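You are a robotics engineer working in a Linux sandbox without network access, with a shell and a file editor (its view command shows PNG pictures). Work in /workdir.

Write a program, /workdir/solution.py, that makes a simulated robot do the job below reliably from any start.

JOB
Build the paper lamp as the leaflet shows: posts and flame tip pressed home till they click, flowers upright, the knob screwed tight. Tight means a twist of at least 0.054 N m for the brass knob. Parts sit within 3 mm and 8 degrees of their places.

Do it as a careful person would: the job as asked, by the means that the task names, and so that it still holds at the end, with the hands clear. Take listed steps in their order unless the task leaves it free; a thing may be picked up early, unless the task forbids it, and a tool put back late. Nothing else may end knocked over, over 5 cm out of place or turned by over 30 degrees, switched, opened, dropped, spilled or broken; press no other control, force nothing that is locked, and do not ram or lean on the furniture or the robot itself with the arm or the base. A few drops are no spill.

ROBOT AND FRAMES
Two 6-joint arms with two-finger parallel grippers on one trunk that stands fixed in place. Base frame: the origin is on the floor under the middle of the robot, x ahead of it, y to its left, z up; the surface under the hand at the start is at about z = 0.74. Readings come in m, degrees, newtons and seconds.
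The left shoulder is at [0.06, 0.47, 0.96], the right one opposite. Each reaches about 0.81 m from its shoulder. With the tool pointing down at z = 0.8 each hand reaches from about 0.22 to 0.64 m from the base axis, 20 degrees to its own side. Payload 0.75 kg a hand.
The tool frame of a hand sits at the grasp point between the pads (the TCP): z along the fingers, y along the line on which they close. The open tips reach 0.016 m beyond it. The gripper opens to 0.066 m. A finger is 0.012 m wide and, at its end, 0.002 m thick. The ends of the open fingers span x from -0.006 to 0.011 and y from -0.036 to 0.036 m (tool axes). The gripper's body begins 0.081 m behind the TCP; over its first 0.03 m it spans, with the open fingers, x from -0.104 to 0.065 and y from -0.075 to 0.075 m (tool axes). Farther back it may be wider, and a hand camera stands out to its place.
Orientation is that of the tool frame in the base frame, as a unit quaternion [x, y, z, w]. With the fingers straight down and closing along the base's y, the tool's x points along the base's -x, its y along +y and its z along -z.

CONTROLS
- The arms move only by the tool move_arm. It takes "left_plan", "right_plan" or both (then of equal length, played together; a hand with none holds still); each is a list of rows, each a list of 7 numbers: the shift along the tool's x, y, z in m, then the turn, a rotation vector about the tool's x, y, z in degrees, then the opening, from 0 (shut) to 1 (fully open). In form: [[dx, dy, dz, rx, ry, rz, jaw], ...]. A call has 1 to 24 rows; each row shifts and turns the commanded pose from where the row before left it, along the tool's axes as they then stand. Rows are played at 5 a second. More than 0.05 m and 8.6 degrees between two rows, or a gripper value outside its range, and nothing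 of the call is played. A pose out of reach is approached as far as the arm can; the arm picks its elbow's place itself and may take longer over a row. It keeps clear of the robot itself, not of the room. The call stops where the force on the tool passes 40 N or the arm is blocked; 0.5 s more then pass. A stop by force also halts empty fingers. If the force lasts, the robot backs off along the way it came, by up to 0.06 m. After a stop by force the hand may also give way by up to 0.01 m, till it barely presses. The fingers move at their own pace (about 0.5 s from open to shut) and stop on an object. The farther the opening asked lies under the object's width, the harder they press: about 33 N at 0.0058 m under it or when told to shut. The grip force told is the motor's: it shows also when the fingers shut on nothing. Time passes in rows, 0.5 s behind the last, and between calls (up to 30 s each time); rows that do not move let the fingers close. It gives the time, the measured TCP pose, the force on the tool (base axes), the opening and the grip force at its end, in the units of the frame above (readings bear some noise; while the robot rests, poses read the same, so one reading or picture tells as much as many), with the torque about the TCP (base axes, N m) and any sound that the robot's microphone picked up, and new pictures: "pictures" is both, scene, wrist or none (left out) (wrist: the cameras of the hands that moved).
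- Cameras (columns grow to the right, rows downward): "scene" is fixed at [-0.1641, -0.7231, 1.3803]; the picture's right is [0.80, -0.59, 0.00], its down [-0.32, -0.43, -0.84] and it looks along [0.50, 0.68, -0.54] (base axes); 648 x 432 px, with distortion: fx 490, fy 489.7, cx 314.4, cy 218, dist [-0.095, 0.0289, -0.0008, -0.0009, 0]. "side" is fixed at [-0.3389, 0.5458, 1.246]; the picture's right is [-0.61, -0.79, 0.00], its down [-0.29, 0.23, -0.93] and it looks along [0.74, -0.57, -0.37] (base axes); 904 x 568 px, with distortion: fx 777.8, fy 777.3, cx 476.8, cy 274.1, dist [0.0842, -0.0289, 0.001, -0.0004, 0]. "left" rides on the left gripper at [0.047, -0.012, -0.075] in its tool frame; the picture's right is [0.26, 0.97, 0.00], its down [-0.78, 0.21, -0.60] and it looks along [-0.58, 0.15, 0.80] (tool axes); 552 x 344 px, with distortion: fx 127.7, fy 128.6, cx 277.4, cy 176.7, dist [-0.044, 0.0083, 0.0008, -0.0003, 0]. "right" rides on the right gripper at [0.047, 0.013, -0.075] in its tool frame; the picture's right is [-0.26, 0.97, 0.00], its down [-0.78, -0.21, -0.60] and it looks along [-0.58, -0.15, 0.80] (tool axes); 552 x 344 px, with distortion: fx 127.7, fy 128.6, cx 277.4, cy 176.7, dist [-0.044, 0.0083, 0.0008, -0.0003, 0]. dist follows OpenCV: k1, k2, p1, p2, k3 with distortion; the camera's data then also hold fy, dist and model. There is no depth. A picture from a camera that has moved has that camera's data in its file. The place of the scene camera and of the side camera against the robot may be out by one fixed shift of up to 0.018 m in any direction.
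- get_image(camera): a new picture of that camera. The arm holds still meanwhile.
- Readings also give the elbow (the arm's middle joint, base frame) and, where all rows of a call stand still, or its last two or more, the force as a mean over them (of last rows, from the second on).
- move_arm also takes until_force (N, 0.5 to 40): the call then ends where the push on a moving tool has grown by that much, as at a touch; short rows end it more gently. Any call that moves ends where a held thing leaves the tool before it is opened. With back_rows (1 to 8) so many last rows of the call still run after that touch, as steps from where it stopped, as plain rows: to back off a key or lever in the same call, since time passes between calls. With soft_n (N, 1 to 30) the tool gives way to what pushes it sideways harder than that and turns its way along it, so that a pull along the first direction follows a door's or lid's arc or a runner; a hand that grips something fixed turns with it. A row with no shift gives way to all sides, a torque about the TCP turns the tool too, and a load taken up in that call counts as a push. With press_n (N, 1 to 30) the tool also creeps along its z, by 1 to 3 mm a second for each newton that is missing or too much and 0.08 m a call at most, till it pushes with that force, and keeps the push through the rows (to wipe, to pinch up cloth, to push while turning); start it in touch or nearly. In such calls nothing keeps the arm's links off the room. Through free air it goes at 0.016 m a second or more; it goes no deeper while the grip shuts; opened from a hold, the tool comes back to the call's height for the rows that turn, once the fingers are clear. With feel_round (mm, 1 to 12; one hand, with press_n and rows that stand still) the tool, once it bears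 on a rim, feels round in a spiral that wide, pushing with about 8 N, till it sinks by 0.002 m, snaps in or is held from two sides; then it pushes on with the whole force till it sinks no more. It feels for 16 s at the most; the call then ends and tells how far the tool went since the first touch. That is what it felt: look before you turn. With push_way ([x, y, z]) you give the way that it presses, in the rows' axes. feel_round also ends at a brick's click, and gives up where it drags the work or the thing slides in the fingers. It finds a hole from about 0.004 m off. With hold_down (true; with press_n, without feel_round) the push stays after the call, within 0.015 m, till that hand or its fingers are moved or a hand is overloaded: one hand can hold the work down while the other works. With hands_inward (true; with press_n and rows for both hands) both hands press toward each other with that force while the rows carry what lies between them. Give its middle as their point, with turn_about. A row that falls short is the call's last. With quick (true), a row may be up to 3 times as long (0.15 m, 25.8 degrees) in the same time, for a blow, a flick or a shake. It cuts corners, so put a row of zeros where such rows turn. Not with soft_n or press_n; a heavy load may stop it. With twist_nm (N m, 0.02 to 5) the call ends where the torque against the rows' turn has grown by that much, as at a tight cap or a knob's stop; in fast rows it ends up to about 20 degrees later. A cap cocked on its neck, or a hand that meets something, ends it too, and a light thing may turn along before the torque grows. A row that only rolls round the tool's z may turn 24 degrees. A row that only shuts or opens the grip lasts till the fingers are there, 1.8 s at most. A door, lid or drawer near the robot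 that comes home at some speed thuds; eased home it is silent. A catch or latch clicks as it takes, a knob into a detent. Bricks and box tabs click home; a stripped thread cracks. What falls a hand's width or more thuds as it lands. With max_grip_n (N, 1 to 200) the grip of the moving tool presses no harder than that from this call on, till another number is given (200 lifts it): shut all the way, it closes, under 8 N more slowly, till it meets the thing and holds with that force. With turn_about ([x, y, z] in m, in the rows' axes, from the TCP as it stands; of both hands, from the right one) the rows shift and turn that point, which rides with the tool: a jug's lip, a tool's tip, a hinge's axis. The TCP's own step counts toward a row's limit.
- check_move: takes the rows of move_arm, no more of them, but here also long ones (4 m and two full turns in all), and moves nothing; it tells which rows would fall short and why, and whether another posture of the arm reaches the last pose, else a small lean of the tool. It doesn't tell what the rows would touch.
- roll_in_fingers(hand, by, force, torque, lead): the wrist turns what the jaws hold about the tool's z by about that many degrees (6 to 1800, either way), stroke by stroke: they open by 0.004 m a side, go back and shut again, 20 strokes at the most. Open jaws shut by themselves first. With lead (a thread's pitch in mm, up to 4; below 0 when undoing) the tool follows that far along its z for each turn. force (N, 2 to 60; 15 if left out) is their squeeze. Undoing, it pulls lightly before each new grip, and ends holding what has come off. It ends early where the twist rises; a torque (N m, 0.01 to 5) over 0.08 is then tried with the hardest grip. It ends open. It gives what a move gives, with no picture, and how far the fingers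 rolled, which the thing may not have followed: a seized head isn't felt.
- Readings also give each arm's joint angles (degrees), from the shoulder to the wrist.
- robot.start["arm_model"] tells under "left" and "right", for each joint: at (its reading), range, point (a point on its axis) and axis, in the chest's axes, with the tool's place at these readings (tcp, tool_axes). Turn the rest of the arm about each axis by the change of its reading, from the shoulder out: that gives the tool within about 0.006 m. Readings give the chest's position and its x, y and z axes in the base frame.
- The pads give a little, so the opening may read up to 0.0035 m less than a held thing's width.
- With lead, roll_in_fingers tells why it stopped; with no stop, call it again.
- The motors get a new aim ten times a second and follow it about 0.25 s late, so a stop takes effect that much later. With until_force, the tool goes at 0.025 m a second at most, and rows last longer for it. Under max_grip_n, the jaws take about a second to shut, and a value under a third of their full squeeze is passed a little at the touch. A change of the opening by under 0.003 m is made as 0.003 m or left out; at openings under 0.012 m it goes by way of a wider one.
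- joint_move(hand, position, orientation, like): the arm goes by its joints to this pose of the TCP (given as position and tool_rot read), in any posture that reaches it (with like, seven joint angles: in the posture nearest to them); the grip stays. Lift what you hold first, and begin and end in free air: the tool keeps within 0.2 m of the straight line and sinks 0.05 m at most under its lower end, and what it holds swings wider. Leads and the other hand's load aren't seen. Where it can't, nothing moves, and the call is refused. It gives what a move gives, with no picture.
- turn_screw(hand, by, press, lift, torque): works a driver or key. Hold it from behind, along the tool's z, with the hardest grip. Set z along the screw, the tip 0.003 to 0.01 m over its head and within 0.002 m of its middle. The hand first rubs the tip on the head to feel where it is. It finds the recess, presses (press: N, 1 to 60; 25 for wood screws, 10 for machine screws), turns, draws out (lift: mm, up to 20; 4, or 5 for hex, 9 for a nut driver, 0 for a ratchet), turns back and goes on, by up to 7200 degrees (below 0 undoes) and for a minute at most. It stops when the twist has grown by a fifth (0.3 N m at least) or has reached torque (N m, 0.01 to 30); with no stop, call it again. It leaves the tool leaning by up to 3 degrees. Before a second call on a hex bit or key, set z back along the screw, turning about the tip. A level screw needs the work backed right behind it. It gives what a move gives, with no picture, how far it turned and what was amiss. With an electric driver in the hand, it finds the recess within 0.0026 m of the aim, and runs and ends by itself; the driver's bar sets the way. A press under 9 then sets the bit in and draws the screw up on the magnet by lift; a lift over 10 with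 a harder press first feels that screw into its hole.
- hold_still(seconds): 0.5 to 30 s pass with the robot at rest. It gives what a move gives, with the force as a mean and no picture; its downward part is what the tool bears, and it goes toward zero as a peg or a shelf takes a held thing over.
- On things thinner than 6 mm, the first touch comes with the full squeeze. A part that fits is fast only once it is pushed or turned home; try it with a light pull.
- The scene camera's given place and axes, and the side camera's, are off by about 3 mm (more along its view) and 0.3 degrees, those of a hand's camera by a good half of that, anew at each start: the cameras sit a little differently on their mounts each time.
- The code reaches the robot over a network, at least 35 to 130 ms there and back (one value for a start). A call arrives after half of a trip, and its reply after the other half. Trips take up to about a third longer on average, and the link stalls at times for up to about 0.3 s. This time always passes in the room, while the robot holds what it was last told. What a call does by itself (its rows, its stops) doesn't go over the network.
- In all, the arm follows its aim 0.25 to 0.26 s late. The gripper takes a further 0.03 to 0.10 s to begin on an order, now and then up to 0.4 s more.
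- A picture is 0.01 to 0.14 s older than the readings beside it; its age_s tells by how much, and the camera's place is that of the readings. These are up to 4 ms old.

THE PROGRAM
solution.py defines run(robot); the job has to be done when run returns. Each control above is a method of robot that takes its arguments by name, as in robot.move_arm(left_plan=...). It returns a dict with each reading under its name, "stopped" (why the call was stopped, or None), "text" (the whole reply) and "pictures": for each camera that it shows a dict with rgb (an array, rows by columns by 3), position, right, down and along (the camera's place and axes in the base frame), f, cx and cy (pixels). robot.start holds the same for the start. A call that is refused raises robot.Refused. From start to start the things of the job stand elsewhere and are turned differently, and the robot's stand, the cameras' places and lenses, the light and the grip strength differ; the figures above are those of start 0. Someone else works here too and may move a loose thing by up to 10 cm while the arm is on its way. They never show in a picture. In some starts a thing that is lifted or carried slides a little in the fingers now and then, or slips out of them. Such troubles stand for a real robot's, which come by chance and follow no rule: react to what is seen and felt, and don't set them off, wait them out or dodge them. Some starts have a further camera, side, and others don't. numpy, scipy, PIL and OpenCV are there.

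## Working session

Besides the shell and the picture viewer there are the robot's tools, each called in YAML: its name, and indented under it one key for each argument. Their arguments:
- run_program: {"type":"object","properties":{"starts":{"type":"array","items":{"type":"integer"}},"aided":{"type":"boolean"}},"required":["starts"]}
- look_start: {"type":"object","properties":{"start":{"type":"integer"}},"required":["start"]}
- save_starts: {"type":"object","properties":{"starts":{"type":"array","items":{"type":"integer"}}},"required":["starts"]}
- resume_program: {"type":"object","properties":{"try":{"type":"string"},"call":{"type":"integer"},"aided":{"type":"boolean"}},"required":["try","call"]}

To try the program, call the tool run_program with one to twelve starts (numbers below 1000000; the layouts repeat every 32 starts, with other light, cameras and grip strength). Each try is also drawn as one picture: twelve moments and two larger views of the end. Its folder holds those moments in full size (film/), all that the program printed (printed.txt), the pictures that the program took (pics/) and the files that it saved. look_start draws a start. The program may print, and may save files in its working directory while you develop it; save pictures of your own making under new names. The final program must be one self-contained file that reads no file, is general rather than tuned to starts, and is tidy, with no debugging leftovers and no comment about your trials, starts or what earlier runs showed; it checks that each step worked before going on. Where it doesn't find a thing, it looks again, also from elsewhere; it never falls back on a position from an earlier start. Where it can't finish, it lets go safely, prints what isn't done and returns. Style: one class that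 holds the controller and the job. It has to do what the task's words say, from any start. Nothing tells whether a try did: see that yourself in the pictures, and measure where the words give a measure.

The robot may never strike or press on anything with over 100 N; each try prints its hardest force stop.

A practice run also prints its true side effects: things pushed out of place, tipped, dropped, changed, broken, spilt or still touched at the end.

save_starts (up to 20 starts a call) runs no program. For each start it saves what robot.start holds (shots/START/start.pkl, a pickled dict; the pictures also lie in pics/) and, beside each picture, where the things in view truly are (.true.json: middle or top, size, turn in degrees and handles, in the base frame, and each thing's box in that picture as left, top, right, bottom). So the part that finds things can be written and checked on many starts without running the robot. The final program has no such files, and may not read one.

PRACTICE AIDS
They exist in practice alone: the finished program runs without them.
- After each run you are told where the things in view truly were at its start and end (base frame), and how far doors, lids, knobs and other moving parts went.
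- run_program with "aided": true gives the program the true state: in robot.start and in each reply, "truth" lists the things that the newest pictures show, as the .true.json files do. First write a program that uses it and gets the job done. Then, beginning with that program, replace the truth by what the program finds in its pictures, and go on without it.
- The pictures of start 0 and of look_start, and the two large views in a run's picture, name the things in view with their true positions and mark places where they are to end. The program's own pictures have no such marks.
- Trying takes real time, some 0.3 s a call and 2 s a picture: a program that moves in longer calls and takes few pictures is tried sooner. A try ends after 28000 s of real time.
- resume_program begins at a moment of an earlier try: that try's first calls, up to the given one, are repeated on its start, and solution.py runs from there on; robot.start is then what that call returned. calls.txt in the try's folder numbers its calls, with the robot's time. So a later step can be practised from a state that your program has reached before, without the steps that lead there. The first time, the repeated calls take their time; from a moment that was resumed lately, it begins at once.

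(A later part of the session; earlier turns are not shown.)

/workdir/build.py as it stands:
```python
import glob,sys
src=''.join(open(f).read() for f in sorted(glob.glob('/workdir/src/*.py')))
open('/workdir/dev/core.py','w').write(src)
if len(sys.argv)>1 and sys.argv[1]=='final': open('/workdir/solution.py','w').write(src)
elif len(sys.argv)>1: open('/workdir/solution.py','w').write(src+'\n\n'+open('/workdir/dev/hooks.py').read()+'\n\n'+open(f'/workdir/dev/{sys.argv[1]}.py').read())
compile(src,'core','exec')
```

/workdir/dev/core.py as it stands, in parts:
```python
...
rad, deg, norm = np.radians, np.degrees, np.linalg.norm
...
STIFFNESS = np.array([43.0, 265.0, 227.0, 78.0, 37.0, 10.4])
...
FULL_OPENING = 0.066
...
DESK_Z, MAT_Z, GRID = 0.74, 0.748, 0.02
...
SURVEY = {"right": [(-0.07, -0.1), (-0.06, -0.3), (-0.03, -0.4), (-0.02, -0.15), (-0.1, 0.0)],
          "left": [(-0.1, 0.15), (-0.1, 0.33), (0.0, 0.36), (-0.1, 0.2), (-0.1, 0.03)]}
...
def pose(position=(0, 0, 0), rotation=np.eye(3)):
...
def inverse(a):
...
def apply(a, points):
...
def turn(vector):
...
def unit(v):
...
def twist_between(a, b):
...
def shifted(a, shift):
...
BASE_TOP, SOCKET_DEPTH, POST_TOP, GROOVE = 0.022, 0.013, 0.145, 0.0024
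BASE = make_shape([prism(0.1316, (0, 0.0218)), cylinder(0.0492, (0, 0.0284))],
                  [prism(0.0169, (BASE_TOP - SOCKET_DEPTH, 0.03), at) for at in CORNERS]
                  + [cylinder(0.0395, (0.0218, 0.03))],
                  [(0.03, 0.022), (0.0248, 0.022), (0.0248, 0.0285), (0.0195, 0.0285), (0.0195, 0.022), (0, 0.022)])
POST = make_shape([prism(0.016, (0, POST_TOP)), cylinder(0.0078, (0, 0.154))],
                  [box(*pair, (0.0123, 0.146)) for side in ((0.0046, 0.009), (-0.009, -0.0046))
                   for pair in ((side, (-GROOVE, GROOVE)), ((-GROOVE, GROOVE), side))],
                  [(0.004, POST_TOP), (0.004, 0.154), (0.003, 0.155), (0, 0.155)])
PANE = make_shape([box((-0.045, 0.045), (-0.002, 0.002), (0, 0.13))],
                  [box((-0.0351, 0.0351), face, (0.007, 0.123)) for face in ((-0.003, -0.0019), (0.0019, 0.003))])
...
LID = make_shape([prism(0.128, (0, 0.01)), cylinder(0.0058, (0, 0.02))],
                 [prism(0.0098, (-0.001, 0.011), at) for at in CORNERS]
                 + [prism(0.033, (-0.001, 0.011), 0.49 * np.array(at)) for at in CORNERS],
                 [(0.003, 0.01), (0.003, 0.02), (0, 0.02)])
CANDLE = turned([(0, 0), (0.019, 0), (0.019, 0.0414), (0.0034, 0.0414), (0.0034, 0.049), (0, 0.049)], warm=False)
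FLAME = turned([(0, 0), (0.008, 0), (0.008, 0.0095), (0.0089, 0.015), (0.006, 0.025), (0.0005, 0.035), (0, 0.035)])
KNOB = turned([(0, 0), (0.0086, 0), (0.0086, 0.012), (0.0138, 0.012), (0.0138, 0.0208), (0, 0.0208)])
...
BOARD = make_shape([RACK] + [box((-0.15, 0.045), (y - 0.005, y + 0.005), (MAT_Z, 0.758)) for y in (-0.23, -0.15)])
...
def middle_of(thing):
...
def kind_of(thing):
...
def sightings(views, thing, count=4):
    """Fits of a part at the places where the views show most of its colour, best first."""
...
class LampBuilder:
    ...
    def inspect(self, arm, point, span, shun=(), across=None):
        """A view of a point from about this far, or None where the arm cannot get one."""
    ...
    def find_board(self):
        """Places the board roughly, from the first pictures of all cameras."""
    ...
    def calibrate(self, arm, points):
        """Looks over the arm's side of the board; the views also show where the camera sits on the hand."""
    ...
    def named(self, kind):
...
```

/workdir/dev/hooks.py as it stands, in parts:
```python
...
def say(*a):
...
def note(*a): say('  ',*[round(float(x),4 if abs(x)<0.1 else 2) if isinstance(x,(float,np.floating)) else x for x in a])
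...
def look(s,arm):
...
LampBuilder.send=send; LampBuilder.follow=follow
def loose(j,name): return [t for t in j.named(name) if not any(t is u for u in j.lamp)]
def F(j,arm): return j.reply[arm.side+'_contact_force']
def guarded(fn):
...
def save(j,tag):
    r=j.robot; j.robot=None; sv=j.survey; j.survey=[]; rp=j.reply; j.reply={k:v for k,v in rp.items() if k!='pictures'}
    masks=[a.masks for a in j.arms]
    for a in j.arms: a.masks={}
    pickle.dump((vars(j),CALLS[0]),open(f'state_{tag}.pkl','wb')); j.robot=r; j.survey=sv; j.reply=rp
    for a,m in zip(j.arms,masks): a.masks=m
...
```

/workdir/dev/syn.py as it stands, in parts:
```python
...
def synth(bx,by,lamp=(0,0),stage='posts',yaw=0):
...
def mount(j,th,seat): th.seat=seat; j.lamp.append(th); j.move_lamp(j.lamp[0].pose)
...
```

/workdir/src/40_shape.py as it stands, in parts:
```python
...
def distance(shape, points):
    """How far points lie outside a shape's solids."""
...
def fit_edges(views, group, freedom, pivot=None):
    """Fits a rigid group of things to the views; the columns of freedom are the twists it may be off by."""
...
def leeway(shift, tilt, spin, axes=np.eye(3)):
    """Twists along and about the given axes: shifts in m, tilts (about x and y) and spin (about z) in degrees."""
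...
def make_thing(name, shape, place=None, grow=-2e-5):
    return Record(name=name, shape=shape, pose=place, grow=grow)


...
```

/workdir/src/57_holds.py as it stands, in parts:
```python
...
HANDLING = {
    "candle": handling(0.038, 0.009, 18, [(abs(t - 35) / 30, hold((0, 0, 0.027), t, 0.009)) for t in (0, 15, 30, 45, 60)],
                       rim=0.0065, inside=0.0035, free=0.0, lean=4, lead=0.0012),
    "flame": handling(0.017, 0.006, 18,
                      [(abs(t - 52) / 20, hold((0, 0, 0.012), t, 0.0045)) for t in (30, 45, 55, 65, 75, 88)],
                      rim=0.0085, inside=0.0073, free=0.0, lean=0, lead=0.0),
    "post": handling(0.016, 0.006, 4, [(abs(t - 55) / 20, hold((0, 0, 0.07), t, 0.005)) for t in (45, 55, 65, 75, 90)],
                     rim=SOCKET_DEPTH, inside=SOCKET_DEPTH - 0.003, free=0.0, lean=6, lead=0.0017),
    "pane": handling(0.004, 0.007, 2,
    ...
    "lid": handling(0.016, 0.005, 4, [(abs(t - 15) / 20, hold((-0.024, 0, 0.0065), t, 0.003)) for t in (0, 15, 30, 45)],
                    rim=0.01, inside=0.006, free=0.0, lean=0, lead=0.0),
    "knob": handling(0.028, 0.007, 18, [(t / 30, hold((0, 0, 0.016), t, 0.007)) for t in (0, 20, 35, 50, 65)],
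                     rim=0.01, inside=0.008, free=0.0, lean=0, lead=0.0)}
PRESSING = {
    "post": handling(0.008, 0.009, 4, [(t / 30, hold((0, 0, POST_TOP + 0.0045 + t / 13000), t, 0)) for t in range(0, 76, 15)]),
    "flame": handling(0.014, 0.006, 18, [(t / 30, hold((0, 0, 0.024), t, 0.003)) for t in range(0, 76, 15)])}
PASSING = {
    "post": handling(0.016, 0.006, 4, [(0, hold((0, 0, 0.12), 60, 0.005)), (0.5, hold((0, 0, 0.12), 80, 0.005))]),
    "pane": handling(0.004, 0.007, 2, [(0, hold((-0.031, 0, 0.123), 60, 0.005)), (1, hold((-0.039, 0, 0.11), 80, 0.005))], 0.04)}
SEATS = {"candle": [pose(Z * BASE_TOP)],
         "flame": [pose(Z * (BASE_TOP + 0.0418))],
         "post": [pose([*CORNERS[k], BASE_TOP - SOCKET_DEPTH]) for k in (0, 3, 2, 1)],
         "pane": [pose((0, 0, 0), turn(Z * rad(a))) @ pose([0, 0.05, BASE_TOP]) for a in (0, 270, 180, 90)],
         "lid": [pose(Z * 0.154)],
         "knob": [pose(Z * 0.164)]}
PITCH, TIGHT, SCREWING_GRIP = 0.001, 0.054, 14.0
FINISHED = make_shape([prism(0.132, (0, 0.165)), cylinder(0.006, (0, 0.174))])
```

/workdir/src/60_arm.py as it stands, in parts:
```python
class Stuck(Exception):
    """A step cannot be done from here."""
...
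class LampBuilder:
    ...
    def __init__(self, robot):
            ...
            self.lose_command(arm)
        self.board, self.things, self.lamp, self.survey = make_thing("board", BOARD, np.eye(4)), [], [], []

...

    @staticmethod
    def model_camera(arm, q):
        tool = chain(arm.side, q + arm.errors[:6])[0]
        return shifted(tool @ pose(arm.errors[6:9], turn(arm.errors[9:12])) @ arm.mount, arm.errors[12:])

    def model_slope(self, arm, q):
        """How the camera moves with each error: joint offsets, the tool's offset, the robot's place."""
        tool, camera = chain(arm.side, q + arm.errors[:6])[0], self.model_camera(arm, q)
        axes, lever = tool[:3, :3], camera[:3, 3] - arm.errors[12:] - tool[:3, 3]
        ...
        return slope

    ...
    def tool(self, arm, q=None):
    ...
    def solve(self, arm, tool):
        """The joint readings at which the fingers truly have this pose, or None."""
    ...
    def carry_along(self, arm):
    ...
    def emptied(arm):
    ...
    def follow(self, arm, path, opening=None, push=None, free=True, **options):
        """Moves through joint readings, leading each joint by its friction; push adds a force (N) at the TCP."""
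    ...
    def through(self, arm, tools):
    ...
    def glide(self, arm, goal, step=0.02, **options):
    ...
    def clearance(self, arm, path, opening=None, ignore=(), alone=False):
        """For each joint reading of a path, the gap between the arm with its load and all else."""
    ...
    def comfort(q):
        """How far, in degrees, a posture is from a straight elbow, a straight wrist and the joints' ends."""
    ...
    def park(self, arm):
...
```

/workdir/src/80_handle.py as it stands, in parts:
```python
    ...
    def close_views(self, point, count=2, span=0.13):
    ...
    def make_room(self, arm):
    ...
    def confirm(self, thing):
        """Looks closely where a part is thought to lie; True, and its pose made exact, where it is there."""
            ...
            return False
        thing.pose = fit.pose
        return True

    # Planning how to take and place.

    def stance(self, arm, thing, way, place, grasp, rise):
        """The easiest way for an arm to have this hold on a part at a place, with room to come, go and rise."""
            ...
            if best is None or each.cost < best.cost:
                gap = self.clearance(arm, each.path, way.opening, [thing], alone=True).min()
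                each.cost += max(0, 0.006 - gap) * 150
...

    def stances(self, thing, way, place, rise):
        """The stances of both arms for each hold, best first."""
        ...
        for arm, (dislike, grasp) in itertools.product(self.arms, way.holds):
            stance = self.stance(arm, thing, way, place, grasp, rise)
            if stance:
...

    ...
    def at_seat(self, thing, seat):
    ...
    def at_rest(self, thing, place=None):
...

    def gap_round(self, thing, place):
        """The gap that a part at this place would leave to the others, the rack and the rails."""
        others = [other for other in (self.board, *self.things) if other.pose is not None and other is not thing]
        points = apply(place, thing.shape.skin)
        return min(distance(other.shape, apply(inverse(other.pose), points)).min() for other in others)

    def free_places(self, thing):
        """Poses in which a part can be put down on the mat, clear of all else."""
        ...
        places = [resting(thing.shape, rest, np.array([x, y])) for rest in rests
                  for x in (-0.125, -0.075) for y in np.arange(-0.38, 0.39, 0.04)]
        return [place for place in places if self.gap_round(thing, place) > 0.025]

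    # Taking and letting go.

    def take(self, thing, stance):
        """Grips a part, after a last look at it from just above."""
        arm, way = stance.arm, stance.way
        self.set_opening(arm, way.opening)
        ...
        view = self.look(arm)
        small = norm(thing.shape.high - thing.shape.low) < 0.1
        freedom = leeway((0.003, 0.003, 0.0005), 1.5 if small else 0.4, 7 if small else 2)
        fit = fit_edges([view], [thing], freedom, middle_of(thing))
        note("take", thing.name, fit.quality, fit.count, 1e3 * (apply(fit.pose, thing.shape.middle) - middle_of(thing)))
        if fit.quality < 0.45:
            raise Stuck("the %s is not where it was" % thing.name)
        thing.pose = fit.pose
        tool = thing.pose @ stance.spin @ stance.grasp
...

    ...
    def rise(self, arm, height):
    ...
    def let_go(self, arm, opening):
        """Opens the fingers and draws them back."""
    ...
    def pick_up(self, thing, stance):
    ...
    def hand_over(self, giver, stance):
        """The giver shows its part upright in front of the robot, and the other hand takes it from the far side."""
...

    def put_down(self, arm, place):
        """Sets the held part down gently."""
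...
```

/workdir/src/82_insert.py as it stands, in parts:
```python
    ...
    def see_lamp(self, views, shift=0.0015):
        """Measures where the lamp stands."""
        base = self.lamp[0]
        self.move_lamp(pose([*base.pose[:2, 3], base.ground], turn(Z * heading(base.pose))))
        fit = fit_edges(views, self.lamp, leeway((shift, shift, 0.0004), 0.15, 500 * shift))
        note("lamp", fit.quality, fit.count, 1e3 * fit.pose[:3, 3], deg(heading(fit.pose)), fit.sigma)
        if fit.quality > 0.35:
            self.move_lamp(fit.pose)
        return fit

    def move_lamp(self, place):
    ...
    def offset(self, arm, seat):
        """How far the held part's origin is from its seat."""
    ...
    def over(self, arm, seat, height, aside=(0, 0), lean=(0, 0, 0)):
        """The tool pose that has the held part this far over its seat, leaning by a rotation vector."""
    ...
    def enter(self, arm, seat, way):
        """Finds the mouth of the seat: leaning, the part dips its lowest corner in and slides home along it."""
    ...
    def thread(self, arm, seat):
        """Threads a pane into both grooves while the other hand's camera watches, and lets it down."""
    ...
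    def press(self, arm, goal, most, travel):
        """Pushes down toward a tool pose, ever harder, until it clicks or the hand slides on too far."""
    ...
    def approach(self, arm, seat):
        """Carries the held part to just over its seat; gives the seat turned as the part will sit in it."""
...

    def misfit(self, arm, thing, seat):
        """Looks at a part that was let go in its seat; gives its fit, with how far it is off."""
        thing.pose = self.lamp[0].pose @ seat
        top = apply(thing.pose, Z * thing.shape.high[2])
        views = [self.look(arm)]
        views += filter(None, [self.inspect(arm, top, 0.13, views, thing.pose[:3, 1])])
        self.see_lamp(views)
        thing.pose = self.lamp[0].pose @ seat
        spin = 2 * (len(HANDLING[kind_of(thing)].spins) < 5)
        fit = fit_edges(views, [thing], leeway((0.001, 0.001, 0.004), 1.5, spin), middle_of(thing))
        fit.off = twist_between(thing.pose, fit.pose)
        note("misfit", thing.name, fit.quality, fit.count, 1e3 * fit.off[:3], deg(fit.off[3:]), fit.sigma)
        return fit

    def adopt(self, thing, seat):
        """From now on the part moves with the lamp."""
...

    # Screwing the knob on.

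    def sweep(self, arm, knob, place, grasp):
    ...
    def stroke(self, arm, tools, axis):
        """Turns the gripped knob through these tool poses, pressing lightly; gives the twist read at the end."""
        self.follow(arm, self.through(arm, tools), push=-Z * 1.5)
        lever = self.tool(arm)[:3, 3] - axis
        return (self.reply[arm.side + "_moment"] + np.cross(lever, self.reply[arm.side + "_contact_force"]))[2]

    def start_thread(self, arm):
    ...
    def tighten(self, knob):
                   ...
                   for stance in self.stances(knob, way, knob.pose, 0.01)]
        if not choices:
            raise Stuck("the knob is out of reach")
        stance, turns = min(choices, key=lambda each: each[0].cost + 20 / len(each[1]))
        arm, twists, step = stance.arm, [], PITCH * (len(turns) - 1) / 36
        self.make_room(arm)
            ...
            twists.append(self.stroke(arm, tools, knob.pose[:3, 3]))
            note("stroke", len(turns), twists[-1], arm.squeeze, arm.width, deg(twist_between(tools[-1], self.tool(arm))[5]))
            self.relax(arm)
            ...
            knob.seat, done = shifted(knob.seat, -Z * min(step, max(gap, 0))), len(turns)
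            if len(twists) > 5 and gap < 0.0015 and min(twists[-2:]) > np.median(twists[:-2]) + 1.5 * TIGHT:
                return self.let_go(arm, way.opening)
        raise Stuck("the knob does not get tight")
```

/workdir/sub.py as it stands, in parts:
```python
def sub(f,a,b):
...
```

```bash
cd /workdir && python3 - <<'E'
from sub import sub
f='src/82_insert.py'
sub(f,'''        """Turns the gripped knob through these tool poses, pressing lightly; gives the twist read at the end."""
        self.follow(arm, self.through(arm, tools), push=-Z * 1.5)
        lever = self.tool(arm)[:3, 3] - axis
        return (self.reply[arm.side + "_moment"] + np.cross(lever, self.reply[arm.side + "_contact_force"]))[2]
''','''        """Turns the gripped knob, pressing lightly; gives the twist at the end, as read and from the wrist's lag."""
        self.follow(arm, self.through(arm, tools), push=-Z * 1.5)
        lever = self.tool(arm)[:3, 3] - axis
        moment = self.reply[arm.side + "_moment"] + np.cross(lever, self.reply[arm.side + "_contact_force"])
        return moment[2], twist_between(tools[-1], self.tool(arm))[5] * STIFFNESS[5]
''')
sub(f,"arm, twists, step = stance.arm, [], PITCH","arm, twists, step = stance.arm, self.twists, PITCH")
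sub(f,'''note("stroke", len(turns), twists[-1], arm.squeeze, arm.width, deg(twist_between(tools[-1], self.tool(arm))[5]))''','''note("stroke", len(turns), *twists[-1], arm.squeeze, arm.width)''')
sub(f,'''            if len(twists) > 5 and gap < 0.0015 and min(twists[-2:]) > np.median(twists[:-2]) + 1.5 * TIGHT:
                return self.let_go(arm, way.opening)
''','''            if len(twists) > 6 and gap < 0.0018:
                read, felt = (twists[-3:] - np.median(twists[:int(len(twists) * 0.6)], axis=0)).T
                if read.mean() > TIGHT and felt.min() > 1.6 * TIGHT:
                    print("The knob is tight, with about %.2f N m." % felt.mean())
                    return self.let_go(arm, way.opening)
''')
sub(f,'''    # Screwing the knob on.
''','''    def put_in(self, arm, seat):
        """Puts the held part into its seat and lets go of it."""
        thing, kind = arm.held, kind_of(arm.held)
        way, seat, clicks = HANDLING[kind], self.approach(arm, seat), self.clicks
        if kind == "pane":
            self.thread(arm, seat)
        else:
            self.enter(arm, seat, way)
            self.glide(arm, self.over(arm, seat, way.rest - 0.001), 0.003, push=-Z * 1.0)
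            note("in", 1e3 * self.offset(arm, seat))
        if kind in PRESSING and self.clicks == clicks:
            self.press(arm, self.over(arm, seat, 0), 30, 0.004)
        if kind == "knob":
            self.start_thread(arm)
            seat = shifted(seat, Z * way.rest)
        thing.clicked = self.clicks > clicks
        self.adopt(thing, seat)
        self.let_go(arm, way.opening)
        self.move_lamp(self.lamp[0].pose)

    def press_on_top(self, thing):
        """Pushes a post or the flame home from its top, where the fingers cannot slide."""
        way = PRESSING[kind_of(thing)]
        stance = self.best(self.stances(thing, way, thing.pose, 0.01), thing)
        arm, clicks, seat = stance.arm, self.clicks, thing.seat
        self.make_room(arm)
        self.take(thing, stance, leeway((0.0005, 0.0005, 0.0007), 1.2, 0.5), thing.pose[:3, 3])
        self.press(arm, self.over(arm, seat @ stance.spin, 0), 35, 0.012)
        thing.clicked = self.clicks > clicks
        self.let_go(arm, way.opening)
        self.move_lamp(self.lamp[0].pose)

    def drag_lamp(self, goal):
        """Slides the base over the mat by the candle in its ring."""
        base, candle = self.lamp[:2]
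        way, move = HANDLING["candle"], np.append(goal - base.pose[:2, 3], 0)
        ends = [(stance, self.solve(stance.arm, shifted(candle.pose @ stance.spin @ stance.grasp @ pose(-Z * 0.04), move)))
                for stance in self.stances(candle, way, candle.pose, 0.01)]
        stance = self.best([stance for stance, q in ends if q is not None and self.comfort(q) > 5
                            and self.clearance(stance.arm, [q], way.opening, self.lamp, alone=True)[0] > 0.01], candle)
        arm = stance.arm
        self.make_room(arm)
        self.take(candle, stance)
        seat, level = candle.seat @ stance.spin, self.tool(arm)[2, 3]
        for _ in range(8):
            move, before = np.append(goal - base.pose[:2, 3], 0), candle.pose[:3, 3]
            if norm(move) < 0.005:
                break
            goal_tool = shifted(self.tool(arm), unit(move) * min(norm(move), 0.03))
            goal_tool[2, 3] = level
            self.glide(arm, goal_tool, 0.003, push=1.5 * unit(move) - 0.5 * Z)
            self.move_lamp(shifted(base.pose, (candle.pose[:3, 3] - before) * [1, 1, 0]))
            self.see_lamp([self.look(arm)], 0.003)
            self.carry_along(arm)
            note("drag", 1e3 * self.offset(arm, seat))
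        self.let_go(arm, way.opening)
        self.see_lamp([self.look(arm)])

    # Screwing the knob on.
''')
sub(f,'''        if not choices:
            raise Stuck("the knob is out of reach")
        stance, turns = min(choices, key=lambda each: each[0].cost + 20 / len(each[1]))
''','''        stance, turns = self.best(sorted(choices, key=lambda each: each[0].cost + 20 / len(each[1])), knob)
''')
sub(f,'''    def misfit(self, arm, thing, seat):
        """Looks at a part that was let go in its seat; gives its fit, with how far it is off."""
        thing.pose = self.lamp[0].pose @ seat
        top = apply(thing.pose, Z * thing.shape.high[2])
        views = [self.look(arm)]
        views += filter(None, [self.inspect(arm, top, 0.13, views, thing.pose[:3, 1])])
        self.see_lamp(views)
        thing.pose = self.lamp[0].pose @ seat
        spin = 2 * (len(HANDLING[kind_of(thing)].spins) < 5)
        fit = fit_edges(views, [thing], leeway((0.001, 0.001, 0.004), 1.5, spin), middle_of(thing))
        fit.off = twist_between(thing.pose, fit.pose)
        note("misfit", thing.name, fit.quality, fit.count, 1e3 * fit.off[:3], deg(fit.off[3:]), fit.sigma)
        return fit
''','''    def sits(self, arm, thing):
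        """Looks at the part last put in, from two sides; False, and the part loose again, where it is not in its place."""
        views = [self.look(arm)]
        views += filter(None, [self.inspect(arm, apply(thing.pose, Z * thing.shape.high[2]), 0.13, views, thing.pose[:3, 1])])
        self.lamp.pop()
        self.see_lamp(views)
        thing.pose = self.lamp[0].pose @ thing.seat
        spin = 2 * (len(HANDLING[kind_of(thing)].spins) < 5)
        fit = fit_edges(views, [thing], leeway((0.001, 0.001, 0.004), 2, spin), middle_of(thing))
        off = twist_between(thing.pose, fit.pose)
        note("misfit", thing.name, fit.quality, fit.count, 1e3 * off[:3], deg(off[3:]), fit.sigma)
        if fit.quality > 0.5 and norm(off[:2]) < 0.003 and off[2] < 0.0028 and norm(off[3:]) < rad(6):
            self.lamp.append(thing)
            return True
        thing.pose, thing.sure = fit.pose, fit.quality > 0.6
        return False
''')
sub(f,'''        if fit.quality > 0.35:
            self.move_lamp(fit.pose)
        return fit
''','''        if fit.quality < 0.5 and shift < 0.006:
            return self.see_lamp(views, 0.006)
        if fit.quality < 0.45:
            base.sure = False
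            raise Stuck("the lamp is not where it was")
        self.move_lamp(fit.pose)
        return self.see_lamp(views, 0.001) if shift > 0.004 else None
''')
f='src/57_holds.py'
sub(f,"rim=0.0065, inside=0.0035, free=0.0,","rim=0.0065, inside=0.0035, rest=0.0, free=0.0,")
sub(f,"rim=0.0085, inside=0.0073, free=0.0,","rim=0.0085, inside=0.0073, rest=0.003, free=0.0,")
sub(f,"inside=SOCKET_DEPTH - 0.003, free=0.0,","inside=SOCKET_DEPTH - 0.003, rest=0.003, free=0.0,")
sub(f,"rim=0.01, inside=0.006, free=0.0,","rim=0.01, inside=0.007, rest=0.0, free=0.0,")
sub(f,"rim=0.01, inside=0.008, free=0.0,","rim=0.01, inside=0.0083, rest=0.007, free=0.0,")

f='src/80_handle.py'
sub(f,'''    def take(self, thing, stance):
        """Grips a part, after a last look at it from just above."""
''','''    def take(self, thing, stance, freedom=None, pivot=None):
        """Grips a part, after a last look at it from just above."""
''')
sub(f,'''        small = norm(thing.shape.high - thing.shape.low) < 0.1
        freedom = leeway((0.003, 0.003, 0.0005), 1.5 if small else 0.4, 7 if small else 2)
        fit = fit_edges([view], [thing], freedom, middle_of(thing))
''','''        if freedom is None:
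            small = norm(thing.shape.high - thing.shape.low) < 0.1
            freedom, pivot = leeway((0.003, 0.003, 0.0005), 1.5 if small else 0.4, 7 if small else 2), middle_of(thing)
        fit = fit_edges([view], [thing], freedom, pivot)
''')
sub(f,'''        if fit.quality < 0.45:
            raise Stuck("the %s is not where it was" % thing.name)
''','''        thing.sure = False
        if fit.quality < 0.45:
            raise Stuck("the %s is not where it was" % thing.name)
''')
sub(f,'''    @staticmethod
    def pair(''','''    @staticmethod
    def best(choices, thing):
        if not choices:
            raise Stuck("the %s is out of reach" % thing.name)
        return choices[0]

    @staticmethod
    def pair(''')
sub(f,'''        thing.pose = fit.pose
        return True

''','''        thing.pose, thing.sure = fit.pose, True
        return True

    def search(self, near):
        """Ever more views: round a point, then over the whole board, from near and from farther off."""
        if near is not None:
            yield self.close_views([*near[:2], MAT_Z], 3, 0.2)
        for span, arm in itertools.product((0.2, 0.27), self.arms):
            self.make_room(arm)
            views = []
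            for point in SURVEY[arm.side]:
                views += filter(None, [self.inspect(arm, [*point, MAT_Z], span, views[-1:])])
            yield views

    def find(self, thing):
        """Makes sure of where a loose part lies."""
        if thing.pose is not None and self.confirm(thing):
            return
        near, thing.pose = None if thing.pose is None else middle_of(thing), None
        for views in self.search(near):
            for fit in sightings(views, thing)[:2]:
                note("sighting", thing.name, fit.quality, fit.contrast, 1e3 * apply(fit.pose, thing.shape.middle))
                thing.pose = fit.pose
                if fit.quality * fit.contrast > 0.12 and self.confirm(thing):
                    return
                thing.pose = None
        raise Stuck("the %s is not to be found" % thing.name)

''')
sub(f,'''    def put_down(self, arm, place):''','''    def relay(self, thing, places):
        """Moves a part to a free place, if possible one from which it can be brought to one of these stances."""
        takes, options = self.at_rest(thing), []
        for place in self.free_places(thing):
            there = self.at_rest(thing, place)
            first, second = self.pair(takes, there), self.pair(there, places)
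            if first:
                detour = second.cost if second else 10 + 30 * min(self.span(each.arm, place[:3, 3]) for each in places)
                options.append((first.cost + detour + norm(place[:3, 3] - thing.pose[:3, 3]), place, first))
        _, place, route = self.best(sorted(options, key=lambda each: each[0]), thing)
        note("relay", thing.name, 1e3 * place[:3, 3])
        self.pick_up(thing, route.take)
        self.put_down(route.take.arm, place @ route.place.spin)
        self.find(thing)

    def put_down(self, arm, place):''')
sub('src/60_arm.py',"self.survey = make_thing(\"board\", BOARD, np.eye(4)), [], [], []","self.twists = make_thing(\"board\", BOARD, np.eye(4)), [], [], []")
sub('src/40_shape.py',"return Record(name=name, shape=shape, pose=place, grow=grow)","return Record(name=name, shape=shape, pose=place, grow=grow, sure=False)")
E
cat > src/85_job.py <<'E'

    # The job.

    def add(self, name, shape, place=None):
        self.things.append(make_thing(name, shape, place))
        return self.things[-1]

    def built_in(self, thing):
        return any(thing is part for part in self.lamp)

    def loose(self, kind):
        return [thing for thing in self.things if kind_of(thing) == kind and not self.built_in(thing)]

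    def take_stock(self):
        """Calibrates both arms while they look over the board, and finds the parts."""
        self.find_board()
        base = self.add("base", BASE, pose(Z * MAT_Z))
        base.seat, base.sure, self.lamp = np.eye(4), True, [base]
        for k in range(4):
            self.add("pane %d" % (k + 1), PANE, pose([0.015, 0.135 + 0.048 * k, 0.75])).sure = True
            self.add("post %d" % (k + 1), POST, pose([-0.125 + 0.048 * k, -0.1122, 0.766], turn(X * np.pi / 2))).sure = True
        views = []
        for arm in (self.right, self.left):
            self.park(self.other(arm))
            views += self.calibrate(arm, SURVEY[arm.side])
        for name, shape in (("lid", LID), ("candle", CANDLE), ("flame", FLAME), ("knob", KNOB)):
            thing = self.add(name, shape)
            for fit in sightings(views, thing)[:1]:
                note("found", name, fit.quality, fit.contrast, 1e3 * apply(fit.pose, shape.middle))
                thing.pose = fit.pose
                for view in views:
                    view.blockers.append(make_thing(name, shape, fit.pose, 0.002))
        with contextlib.suppress(Stuck):
            self.see_lamp(views, 0.003)

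    def site_cost(self, site):
        """How hard the rest of the lamp would be to build at a site."""
        place, cost = pose([*site, MAT_Z]), 0.0
        for kind, feeder in (("post", self.right), ("pane", self.left), ("lid", self.right)):
            way, thing = HANDLING[kind], self.loose(kind)[0]
            for seat in SEATS[kind]:
                stances = self.stances(thing, way, shifted(place @ seat, Z * way.free), way.rim + 0.02 - way.free, self.lamp)
                cost += min([each.cost ** 2 + (each.arm is not feeder) * (0.4 if kind in PASSING else 9) for each in stances],
                            default=20)
        return cost

    def choose_site(self):
        """Where the lamp is best built: where it stands, unless the arms reach it badly there."""
        here = self.lamp[0].pose[:2, 3]
        sites = [here] + [np.array([x, y]) for x in (0, -0.045, -0.086) for y in (-0.033, 0, 0.033)]
        costs = [self.site_cost(site) + 1.5 * (site is not here) + 15 * norm(site - here) for site in sites]
        note("sites", np.array(costs))
        return sites[int(np.argmin(costs))]

    def prepare_site(self):
        """Draws the base within easy reach, and sees to it that the knob can still be had once the lamp stands."""
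        site, base, knob = self.choose_site(), self.lamp[0], self.loose("knob")[0]
        here = base.pose[:2, 3]
        ghosts = [make_thing("lamp", FINISHED, shifted(base.pose, np.append(way * (site - here), 0))) for way in (1, 0.5, 0)]
        self.find(knob)
        for _ in range(3):
            self.things += ghosts
            try:
                places = self.stances(knob, HANDLING["knob"], ghosts[0].pose @ SEATS["knob"][0], 0.03, ghosts[1:])
                route = self.pair(self.at_rest(knob), places)
                if not places or (route and route.cost < 3 and self.gap_round(knob, knob.pose, ghosts) > 0.012):
                    break
                place, route = self.stopover(knob, places)
            finally:
                del self.things[-len(ghosts):]
            self.relay(knob, place, route)
        if norm(site - here) > 0.01:
            self.drag_lamp(site)

    def fetch(self, thing, seat):
        """Gets a part into the hand that can put it in."""
        if not thing.sure:
            self.find(thing)
        for _ in range(2):
            route = self.route(thing, seat)
            if route:
                break
            self.relay(thing, *self.stopover(thing, self.at_seat(thing, seat)))
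        route = self.route(thing, seat) or self.best([], thing)
        note("route", thing.name, route.cost, route.take.arm.side, route.place.arm.side,
             deg(np.arccos(-route.take.grasp[2, 2])), deg(np.arccos(-route.place.grasp[2, 2])))
        self.pick_up(thing, route.take)
        if route.place.arm is not route.take.arm:
            self.hand_over(route.take.arm, route.place)

    def install(self, thing, seat):
        """Takes a part from wherever it has got to into its seat, and makes it fast."""
        kind = kind_of(thing)
        if not self.built_in(thing):
            if all(arm.held is None for arm in self.arms):
                self.fetch(thing, seat)
            arm = self.left if self.left.held else self.right
            self.put_in(arm, seat)
            if not (thing.clicked and kind in PRESSING or self.sits(arm, thing)):
                raise Stuck("the %s does not sit in its place" % thing.name)
        if kind in PRESSING and not thing.clicked:
            self.press_on_top(thing)
            if not thing.clicked:
                raise Stuck("the %s does not click" % thing.name)
        if kind == "knob":
            self.tighten(thing)

    def next_part(self, kind, seat):
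        """Of the like parts that are left, the one that is easiest to bring to a seat."""
        parts = self.loose(kind)
        if len(parts) == 1:
            return parts[0]
        routes = [self.route(part, seat) if part.sure else None for part in parts]
        return parts[int(np.argmin([route.cost + 0.1 * k if route else np.inf for k, route in enumerate(routes)]))]

    def withdraw(self, arm):
        """Backs a hand away from what it is close to; one that holds a built-in part lets go first."""
        if self.emptied(arm):
            arm.held = None
        if arm.held is not None and not self.built_in(arm.held):
            for _ in range(8):
                if self.clearance(arm, [arm.q])[0] < 0.008:
                    self.rise(arm, 0.02)
        elif arm.held is not None or self.clearance(arm, [arm.q])[0] < 0.015:
            self.let_go(arm, max(arm.width + 0.012 * (arm.held is not None), arm.jaw * FULL_OPENING))
            self.move_lamp(self.lamp[0].pose)

    def persist(self, step, *arguments, tries=6):
        """Does a step, and after a mishap frees the hands, looks again and begins it anew."""
        for attempt in range(tries):
            try:
                if not self.lamp[0].sure:
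                    self.find_lamp()
                return step(*arguments)
            except (Stuck, self.robot.Refused) as reason:
                print("Trouble: %s." % reason)
                note("TROUBLE", reason)
                for arm in self.arms:
                    with contextlib.suppress(Stuck, self.robot.Refused):
                        self.withdraw(arm)
                if attempt == tries - 1:
                    raise Stuck(reason) from None

    def find_lamp(self):
        self.find(self.lamp[0])
        self.move_lamp(self.lamp[0].pose)

    def build(self):
        self.take_stock()
        for kind, seats in SEATS.items():
            if kind == "post":
                self.persist(self.prepare_site)
            for seat in seats:
                self.persist(self.install, self.next_part(kind, seat), seat)
                checkpoint(self, kind)

    def finish(self):
        """Puts down what is still held and takes both hands away."""
        for arm in self.arms:
            with contextlib.suppress(Stuck, self.robot.Refused):
                if arm.held is not None:
                    self.put_aside(arm)
                self.park(arm)
E
python3 - <<'E'
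from sub import sub
f='src/80_handle.py'
s=open(f).read()
a=s.index('    def relay('); b=s.index('    def put_down(')
s=s[:a]+'''    def relay(self, thing, place, route):
        """Moves a part to another place on the mat."""
        note("relay", thing.name, 1e3 * place[:3, 3])
        self.pick_up(thing, route.take)
        self.put_down(route.take.arm, place @ route.place.spin)
        self.find(thing)

    def put_aside(self, arm):
        """Sets the held part down at the nearest free place that the hand can get to."""
        thing, way = arm.held, HANDLING[kind_of(arm.held)]
        for place in sorted(self.free_places(thing), key=lambda place: norm(place[:3, 3] - thing.pose[:3, 3])):
            stance = self.stance(arm, thing, way, place, inverse(arm.grip), way.lift)
            if stance:
                return self.put_down(arm, place @ stance.spin)
        raise Stuck("there is no place to put the %s down" % thing.name)

'''+s[b:]
open(f,'w').write(s)
sub(f,'''    # Taking and letting go.
''','''    def stopover(self, thing, places):
        """A free place to move a part to, with the way there; if possible one that leads on to one of these stances."""
        takes, options, arm = self.at_rest(thing), [], self.best(places, thing).arm
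        for place in self.free_places(thing):
            there = self.at_rest(thing, place)
            first, second = self.pair(takes, there), self.pair(there, places)
            if first:
                onward = second.cost if second else 10 + 30 * self.span(arm, place[:3, 3])
                options.append((first.cost + onward + norm(place[:3, 3] - thing.pose[:3, 3]), place, first))
        return self.best(sorted(options, key=lambda each: each[0]), thing)[1:]

    # Taking and letting go.
''')
sub(f,'''    def gap_round(self, thing, place):
        """The gap that a part at this place would leave to the others, the rack and the rails."""
        others = [other for other in (self.board, *self.things) if other.pose is not None and other is not thing]
        points = apply(place, thing.shape.skin)
        return min(distance(other.shape, apply(inverse(other.pose), points)).min() for other in others)
''','''    @staticmethod
    def gap_round(thing, place, others):
        """The gap that a part at this place would leave to the others."""
        points = apply(place, thing.shape.skin)
        return min(distance(other.shape, apply(inverse(other.pose), points)).min()
                   for other in others if other.pose is not None and other is not thing)
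''')
sub(f,"self.gap_round(thing, place) > 0.025]","self.gap_round(thing, place, [self.board, *self.things]) > 0.02]")
sub(f,"for y in np.arange(-0.38, 0.39, 0.04)]","for y in np.arange(-0.39, 0.39, 0.04)]")
sub(f,"def stance(self, arm, thing, way, place, grasp, rise):","def stance(self, arm, thing, way, place, grasp, rise, ignore=()):")
sub(f,"way.opening, [thing], alone=True).min()","way.opening, [thing, *ignore], alone=True).min()")
sub(f,"def stances(self, thing, way, place, rise):","def stances(self, thing, way, place, rise, ignore=()):")
sub(f,"stance = self.stance(arm, thing, way, place, grasp, rise)","stance = self.stance(arm, thing, way, place, grasp, rise, ignore)")
sub('src/82_insert.py','base.ground]','MAT_Z]')
s=open('dev/hooks.py').read()
s=s.replace("def loose(j,name): return [t for t in j.named(name) if not any(t is u for u in j.lamp)]\n","def checkpoint(j,kind): save(j,'%02d'%len(j.lamp))\n").replace("sv=j.survey; j.survey=[]; ","").replace(" j.survey=sv;","")
s+='''LampBuilder.named=lambda s,k:[t for t in s.things if kind_of(t)==k]
'''
open('dev/hooks.py','w').write(s)
E
sed -i 's/^core.note=.*/core.note=lambda *a:None; LampBuilder.named=lambda s,k:[t for t in s.things if kind_of(t)==k]/' dev/st.py
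cat > dev/t53.py <<'E'
from syn import *
core.note=lambda *a:print('   ',*a)
for bx in (.42,.47,.52,.57):
  for by in (-.15,-.1,-.05,0,.05):
    j=synth(bx,by); t0=time.time()
    for k in ('candle','flame'): mount(j,j.named(k)[0],SEATS[k][0])
    print(bx,by,j.choose_site()*1e3,round(time.time()-t0,1))
E
python3 build.py && cd dev && python3 t53.py | paste - -
```

```text
    sites [ 2.56  4.45  4.06  4.52  4.79  4.58  4.69  5.87  5.51  5.14]	0.42 -0.15 [ 0.00  0.00] 2.3
    sites [ 2.49  4.38  3.99  4.29  4.70  4.18  4.17  5.54  5.05  4.53]	0.42 -0.1 [ 0.00  0.00] 2.7
    sites [ 2.20  4.41  3.70  3.86  4.31  3.74  3.46  5.09  4.16  4.38]	0.42 -0.05 [ 0.00  0.00] 2.9
    sites [ 1.95  3.88  3.45  5.19  3.75  3.36  3.49  4.30  4.29  4.14]	0.42 0 [ 0.00  0.00] 2.9
    sites [  2.39   3.89   3.89  23.26   3.62   3.33   3.82   4.42   4.01   4.56]	0.42 0.05 [ 0.00  0.00] 2.8
    sites [ 2.60  4.41  4.10  4.66  4.69  4.51  4.65  5.29  5.18  5.23]	0.47 -0.15 [ 0.00  0.00] 1.8
    sites [ 2.79  4.42  4.29  5.64  4.66  4.48  4.50  5.24  4.89  4.88]	0.47 -0.1 [ 0.00  0.00] 2.1
    sites [ 3.65  5.01  5.15  7.27  4.77  4.28  4.05  4.85  4.39  4.08]	0.47 -0.05 [ 0.00  0.00] 2.5
    sites [  3.71   5.52   5.21  24.71   4.12   3.89   4.27   4.42   3.99   4.25]	0.47 0 [ 0.00  0.00] 2.5
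    sites [  4.05   5.38   5.55  25.01   4.35   4.05   4.16   4.14   4.00   4.31]	0.47 0.05 [-86.00   0.00] 2.5
    sites [ 3.58  4.91  5.08  7.09  4.62  4.55  4.83  5.22  5.12  5.19]	0.52 -0.15 [ 0.00  0.00] 1.6
    sites [  4.93   5.64   6.43  14.76   4.72   4.96   5.72   5.20   5.12   5.21]	0.52 -0.1 [-45.00 -33.00] 1.9
    sites [ 11.06   6.53  12.56  44.73   5.46   5.79   6.03   5.35   4.92   4.99]	0.52 -0.05 [-86.00   0.00] 2.0
    sites [ 24.95  13.06  26.45  32.97   6.52   5.41   6.17   5.05   4.67   5.14]	0.52 0 [-86.00   0.00] 2.1
    sites [ 11.11  26.36  12.61  34.70   5.89   6.06   6.08   4.96   4.68   5.36]	0.52 0.05 [-86.00   0.00] 1.9
    sites [ 23.37  14.26  24.87  44.73   5.16   5.73   6.44   5.26   5.17   5.69]	0.57 -0.15 [-45.00 -33.00] 1.3
    sites [ 27.11  24.78  28.61  46.43   6.03   6.41   9.86   5.37   5.64   6.46]	0.57 -0.1 [-86.00 -33.00] 1.3
    sites [ 50.62  29.90  52.12  48.30   7.30  13.38  26.77   6.17   7.79   7.07]	0.57 -0.05 [-86.00 -33.00] 1.3
    sites [ 34.08  47.99  35.58  76.14  27.33  26.53  28.34   7.40   6.17   7.46]	0.57 0 [-86.00   0.00] 1.4
    sites [ 60.37  41.82  61.87  58.81  27.30  16.87  16.01   6.65   8.15   6.99]	0.57 0.05 [-86.00 -33.00] 1.4
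```

```bash
cd /workdir && sed -i 's/+ 1.5 \* (site is not here)/+ 2 * (site is not here)/' src/85_job.py && cat > dev/full.py <<'E'
@guarded
def run(j):
    try:
        if not globals().get('RESUME'): j.build()
        else:
            steps=[(k,s) for k,ss in SEATS.items() for s in ss]
            for n in range(len(j.lamp)-1,len(steps)):
                k,s=steps[n]
                if n==2: j.persist(j.prepare_site)
                j.persist(j.install,j.next_part(k,s),s); checkpoint(j,k)
        say('ALL DONE')
    except Stuck as e: say('GAVE UP',e,traceback.format_exc()[-600:]); print('GAVE UP',e)
    j.finish()
E
python3 build.py full
```

```text
(no output)
```

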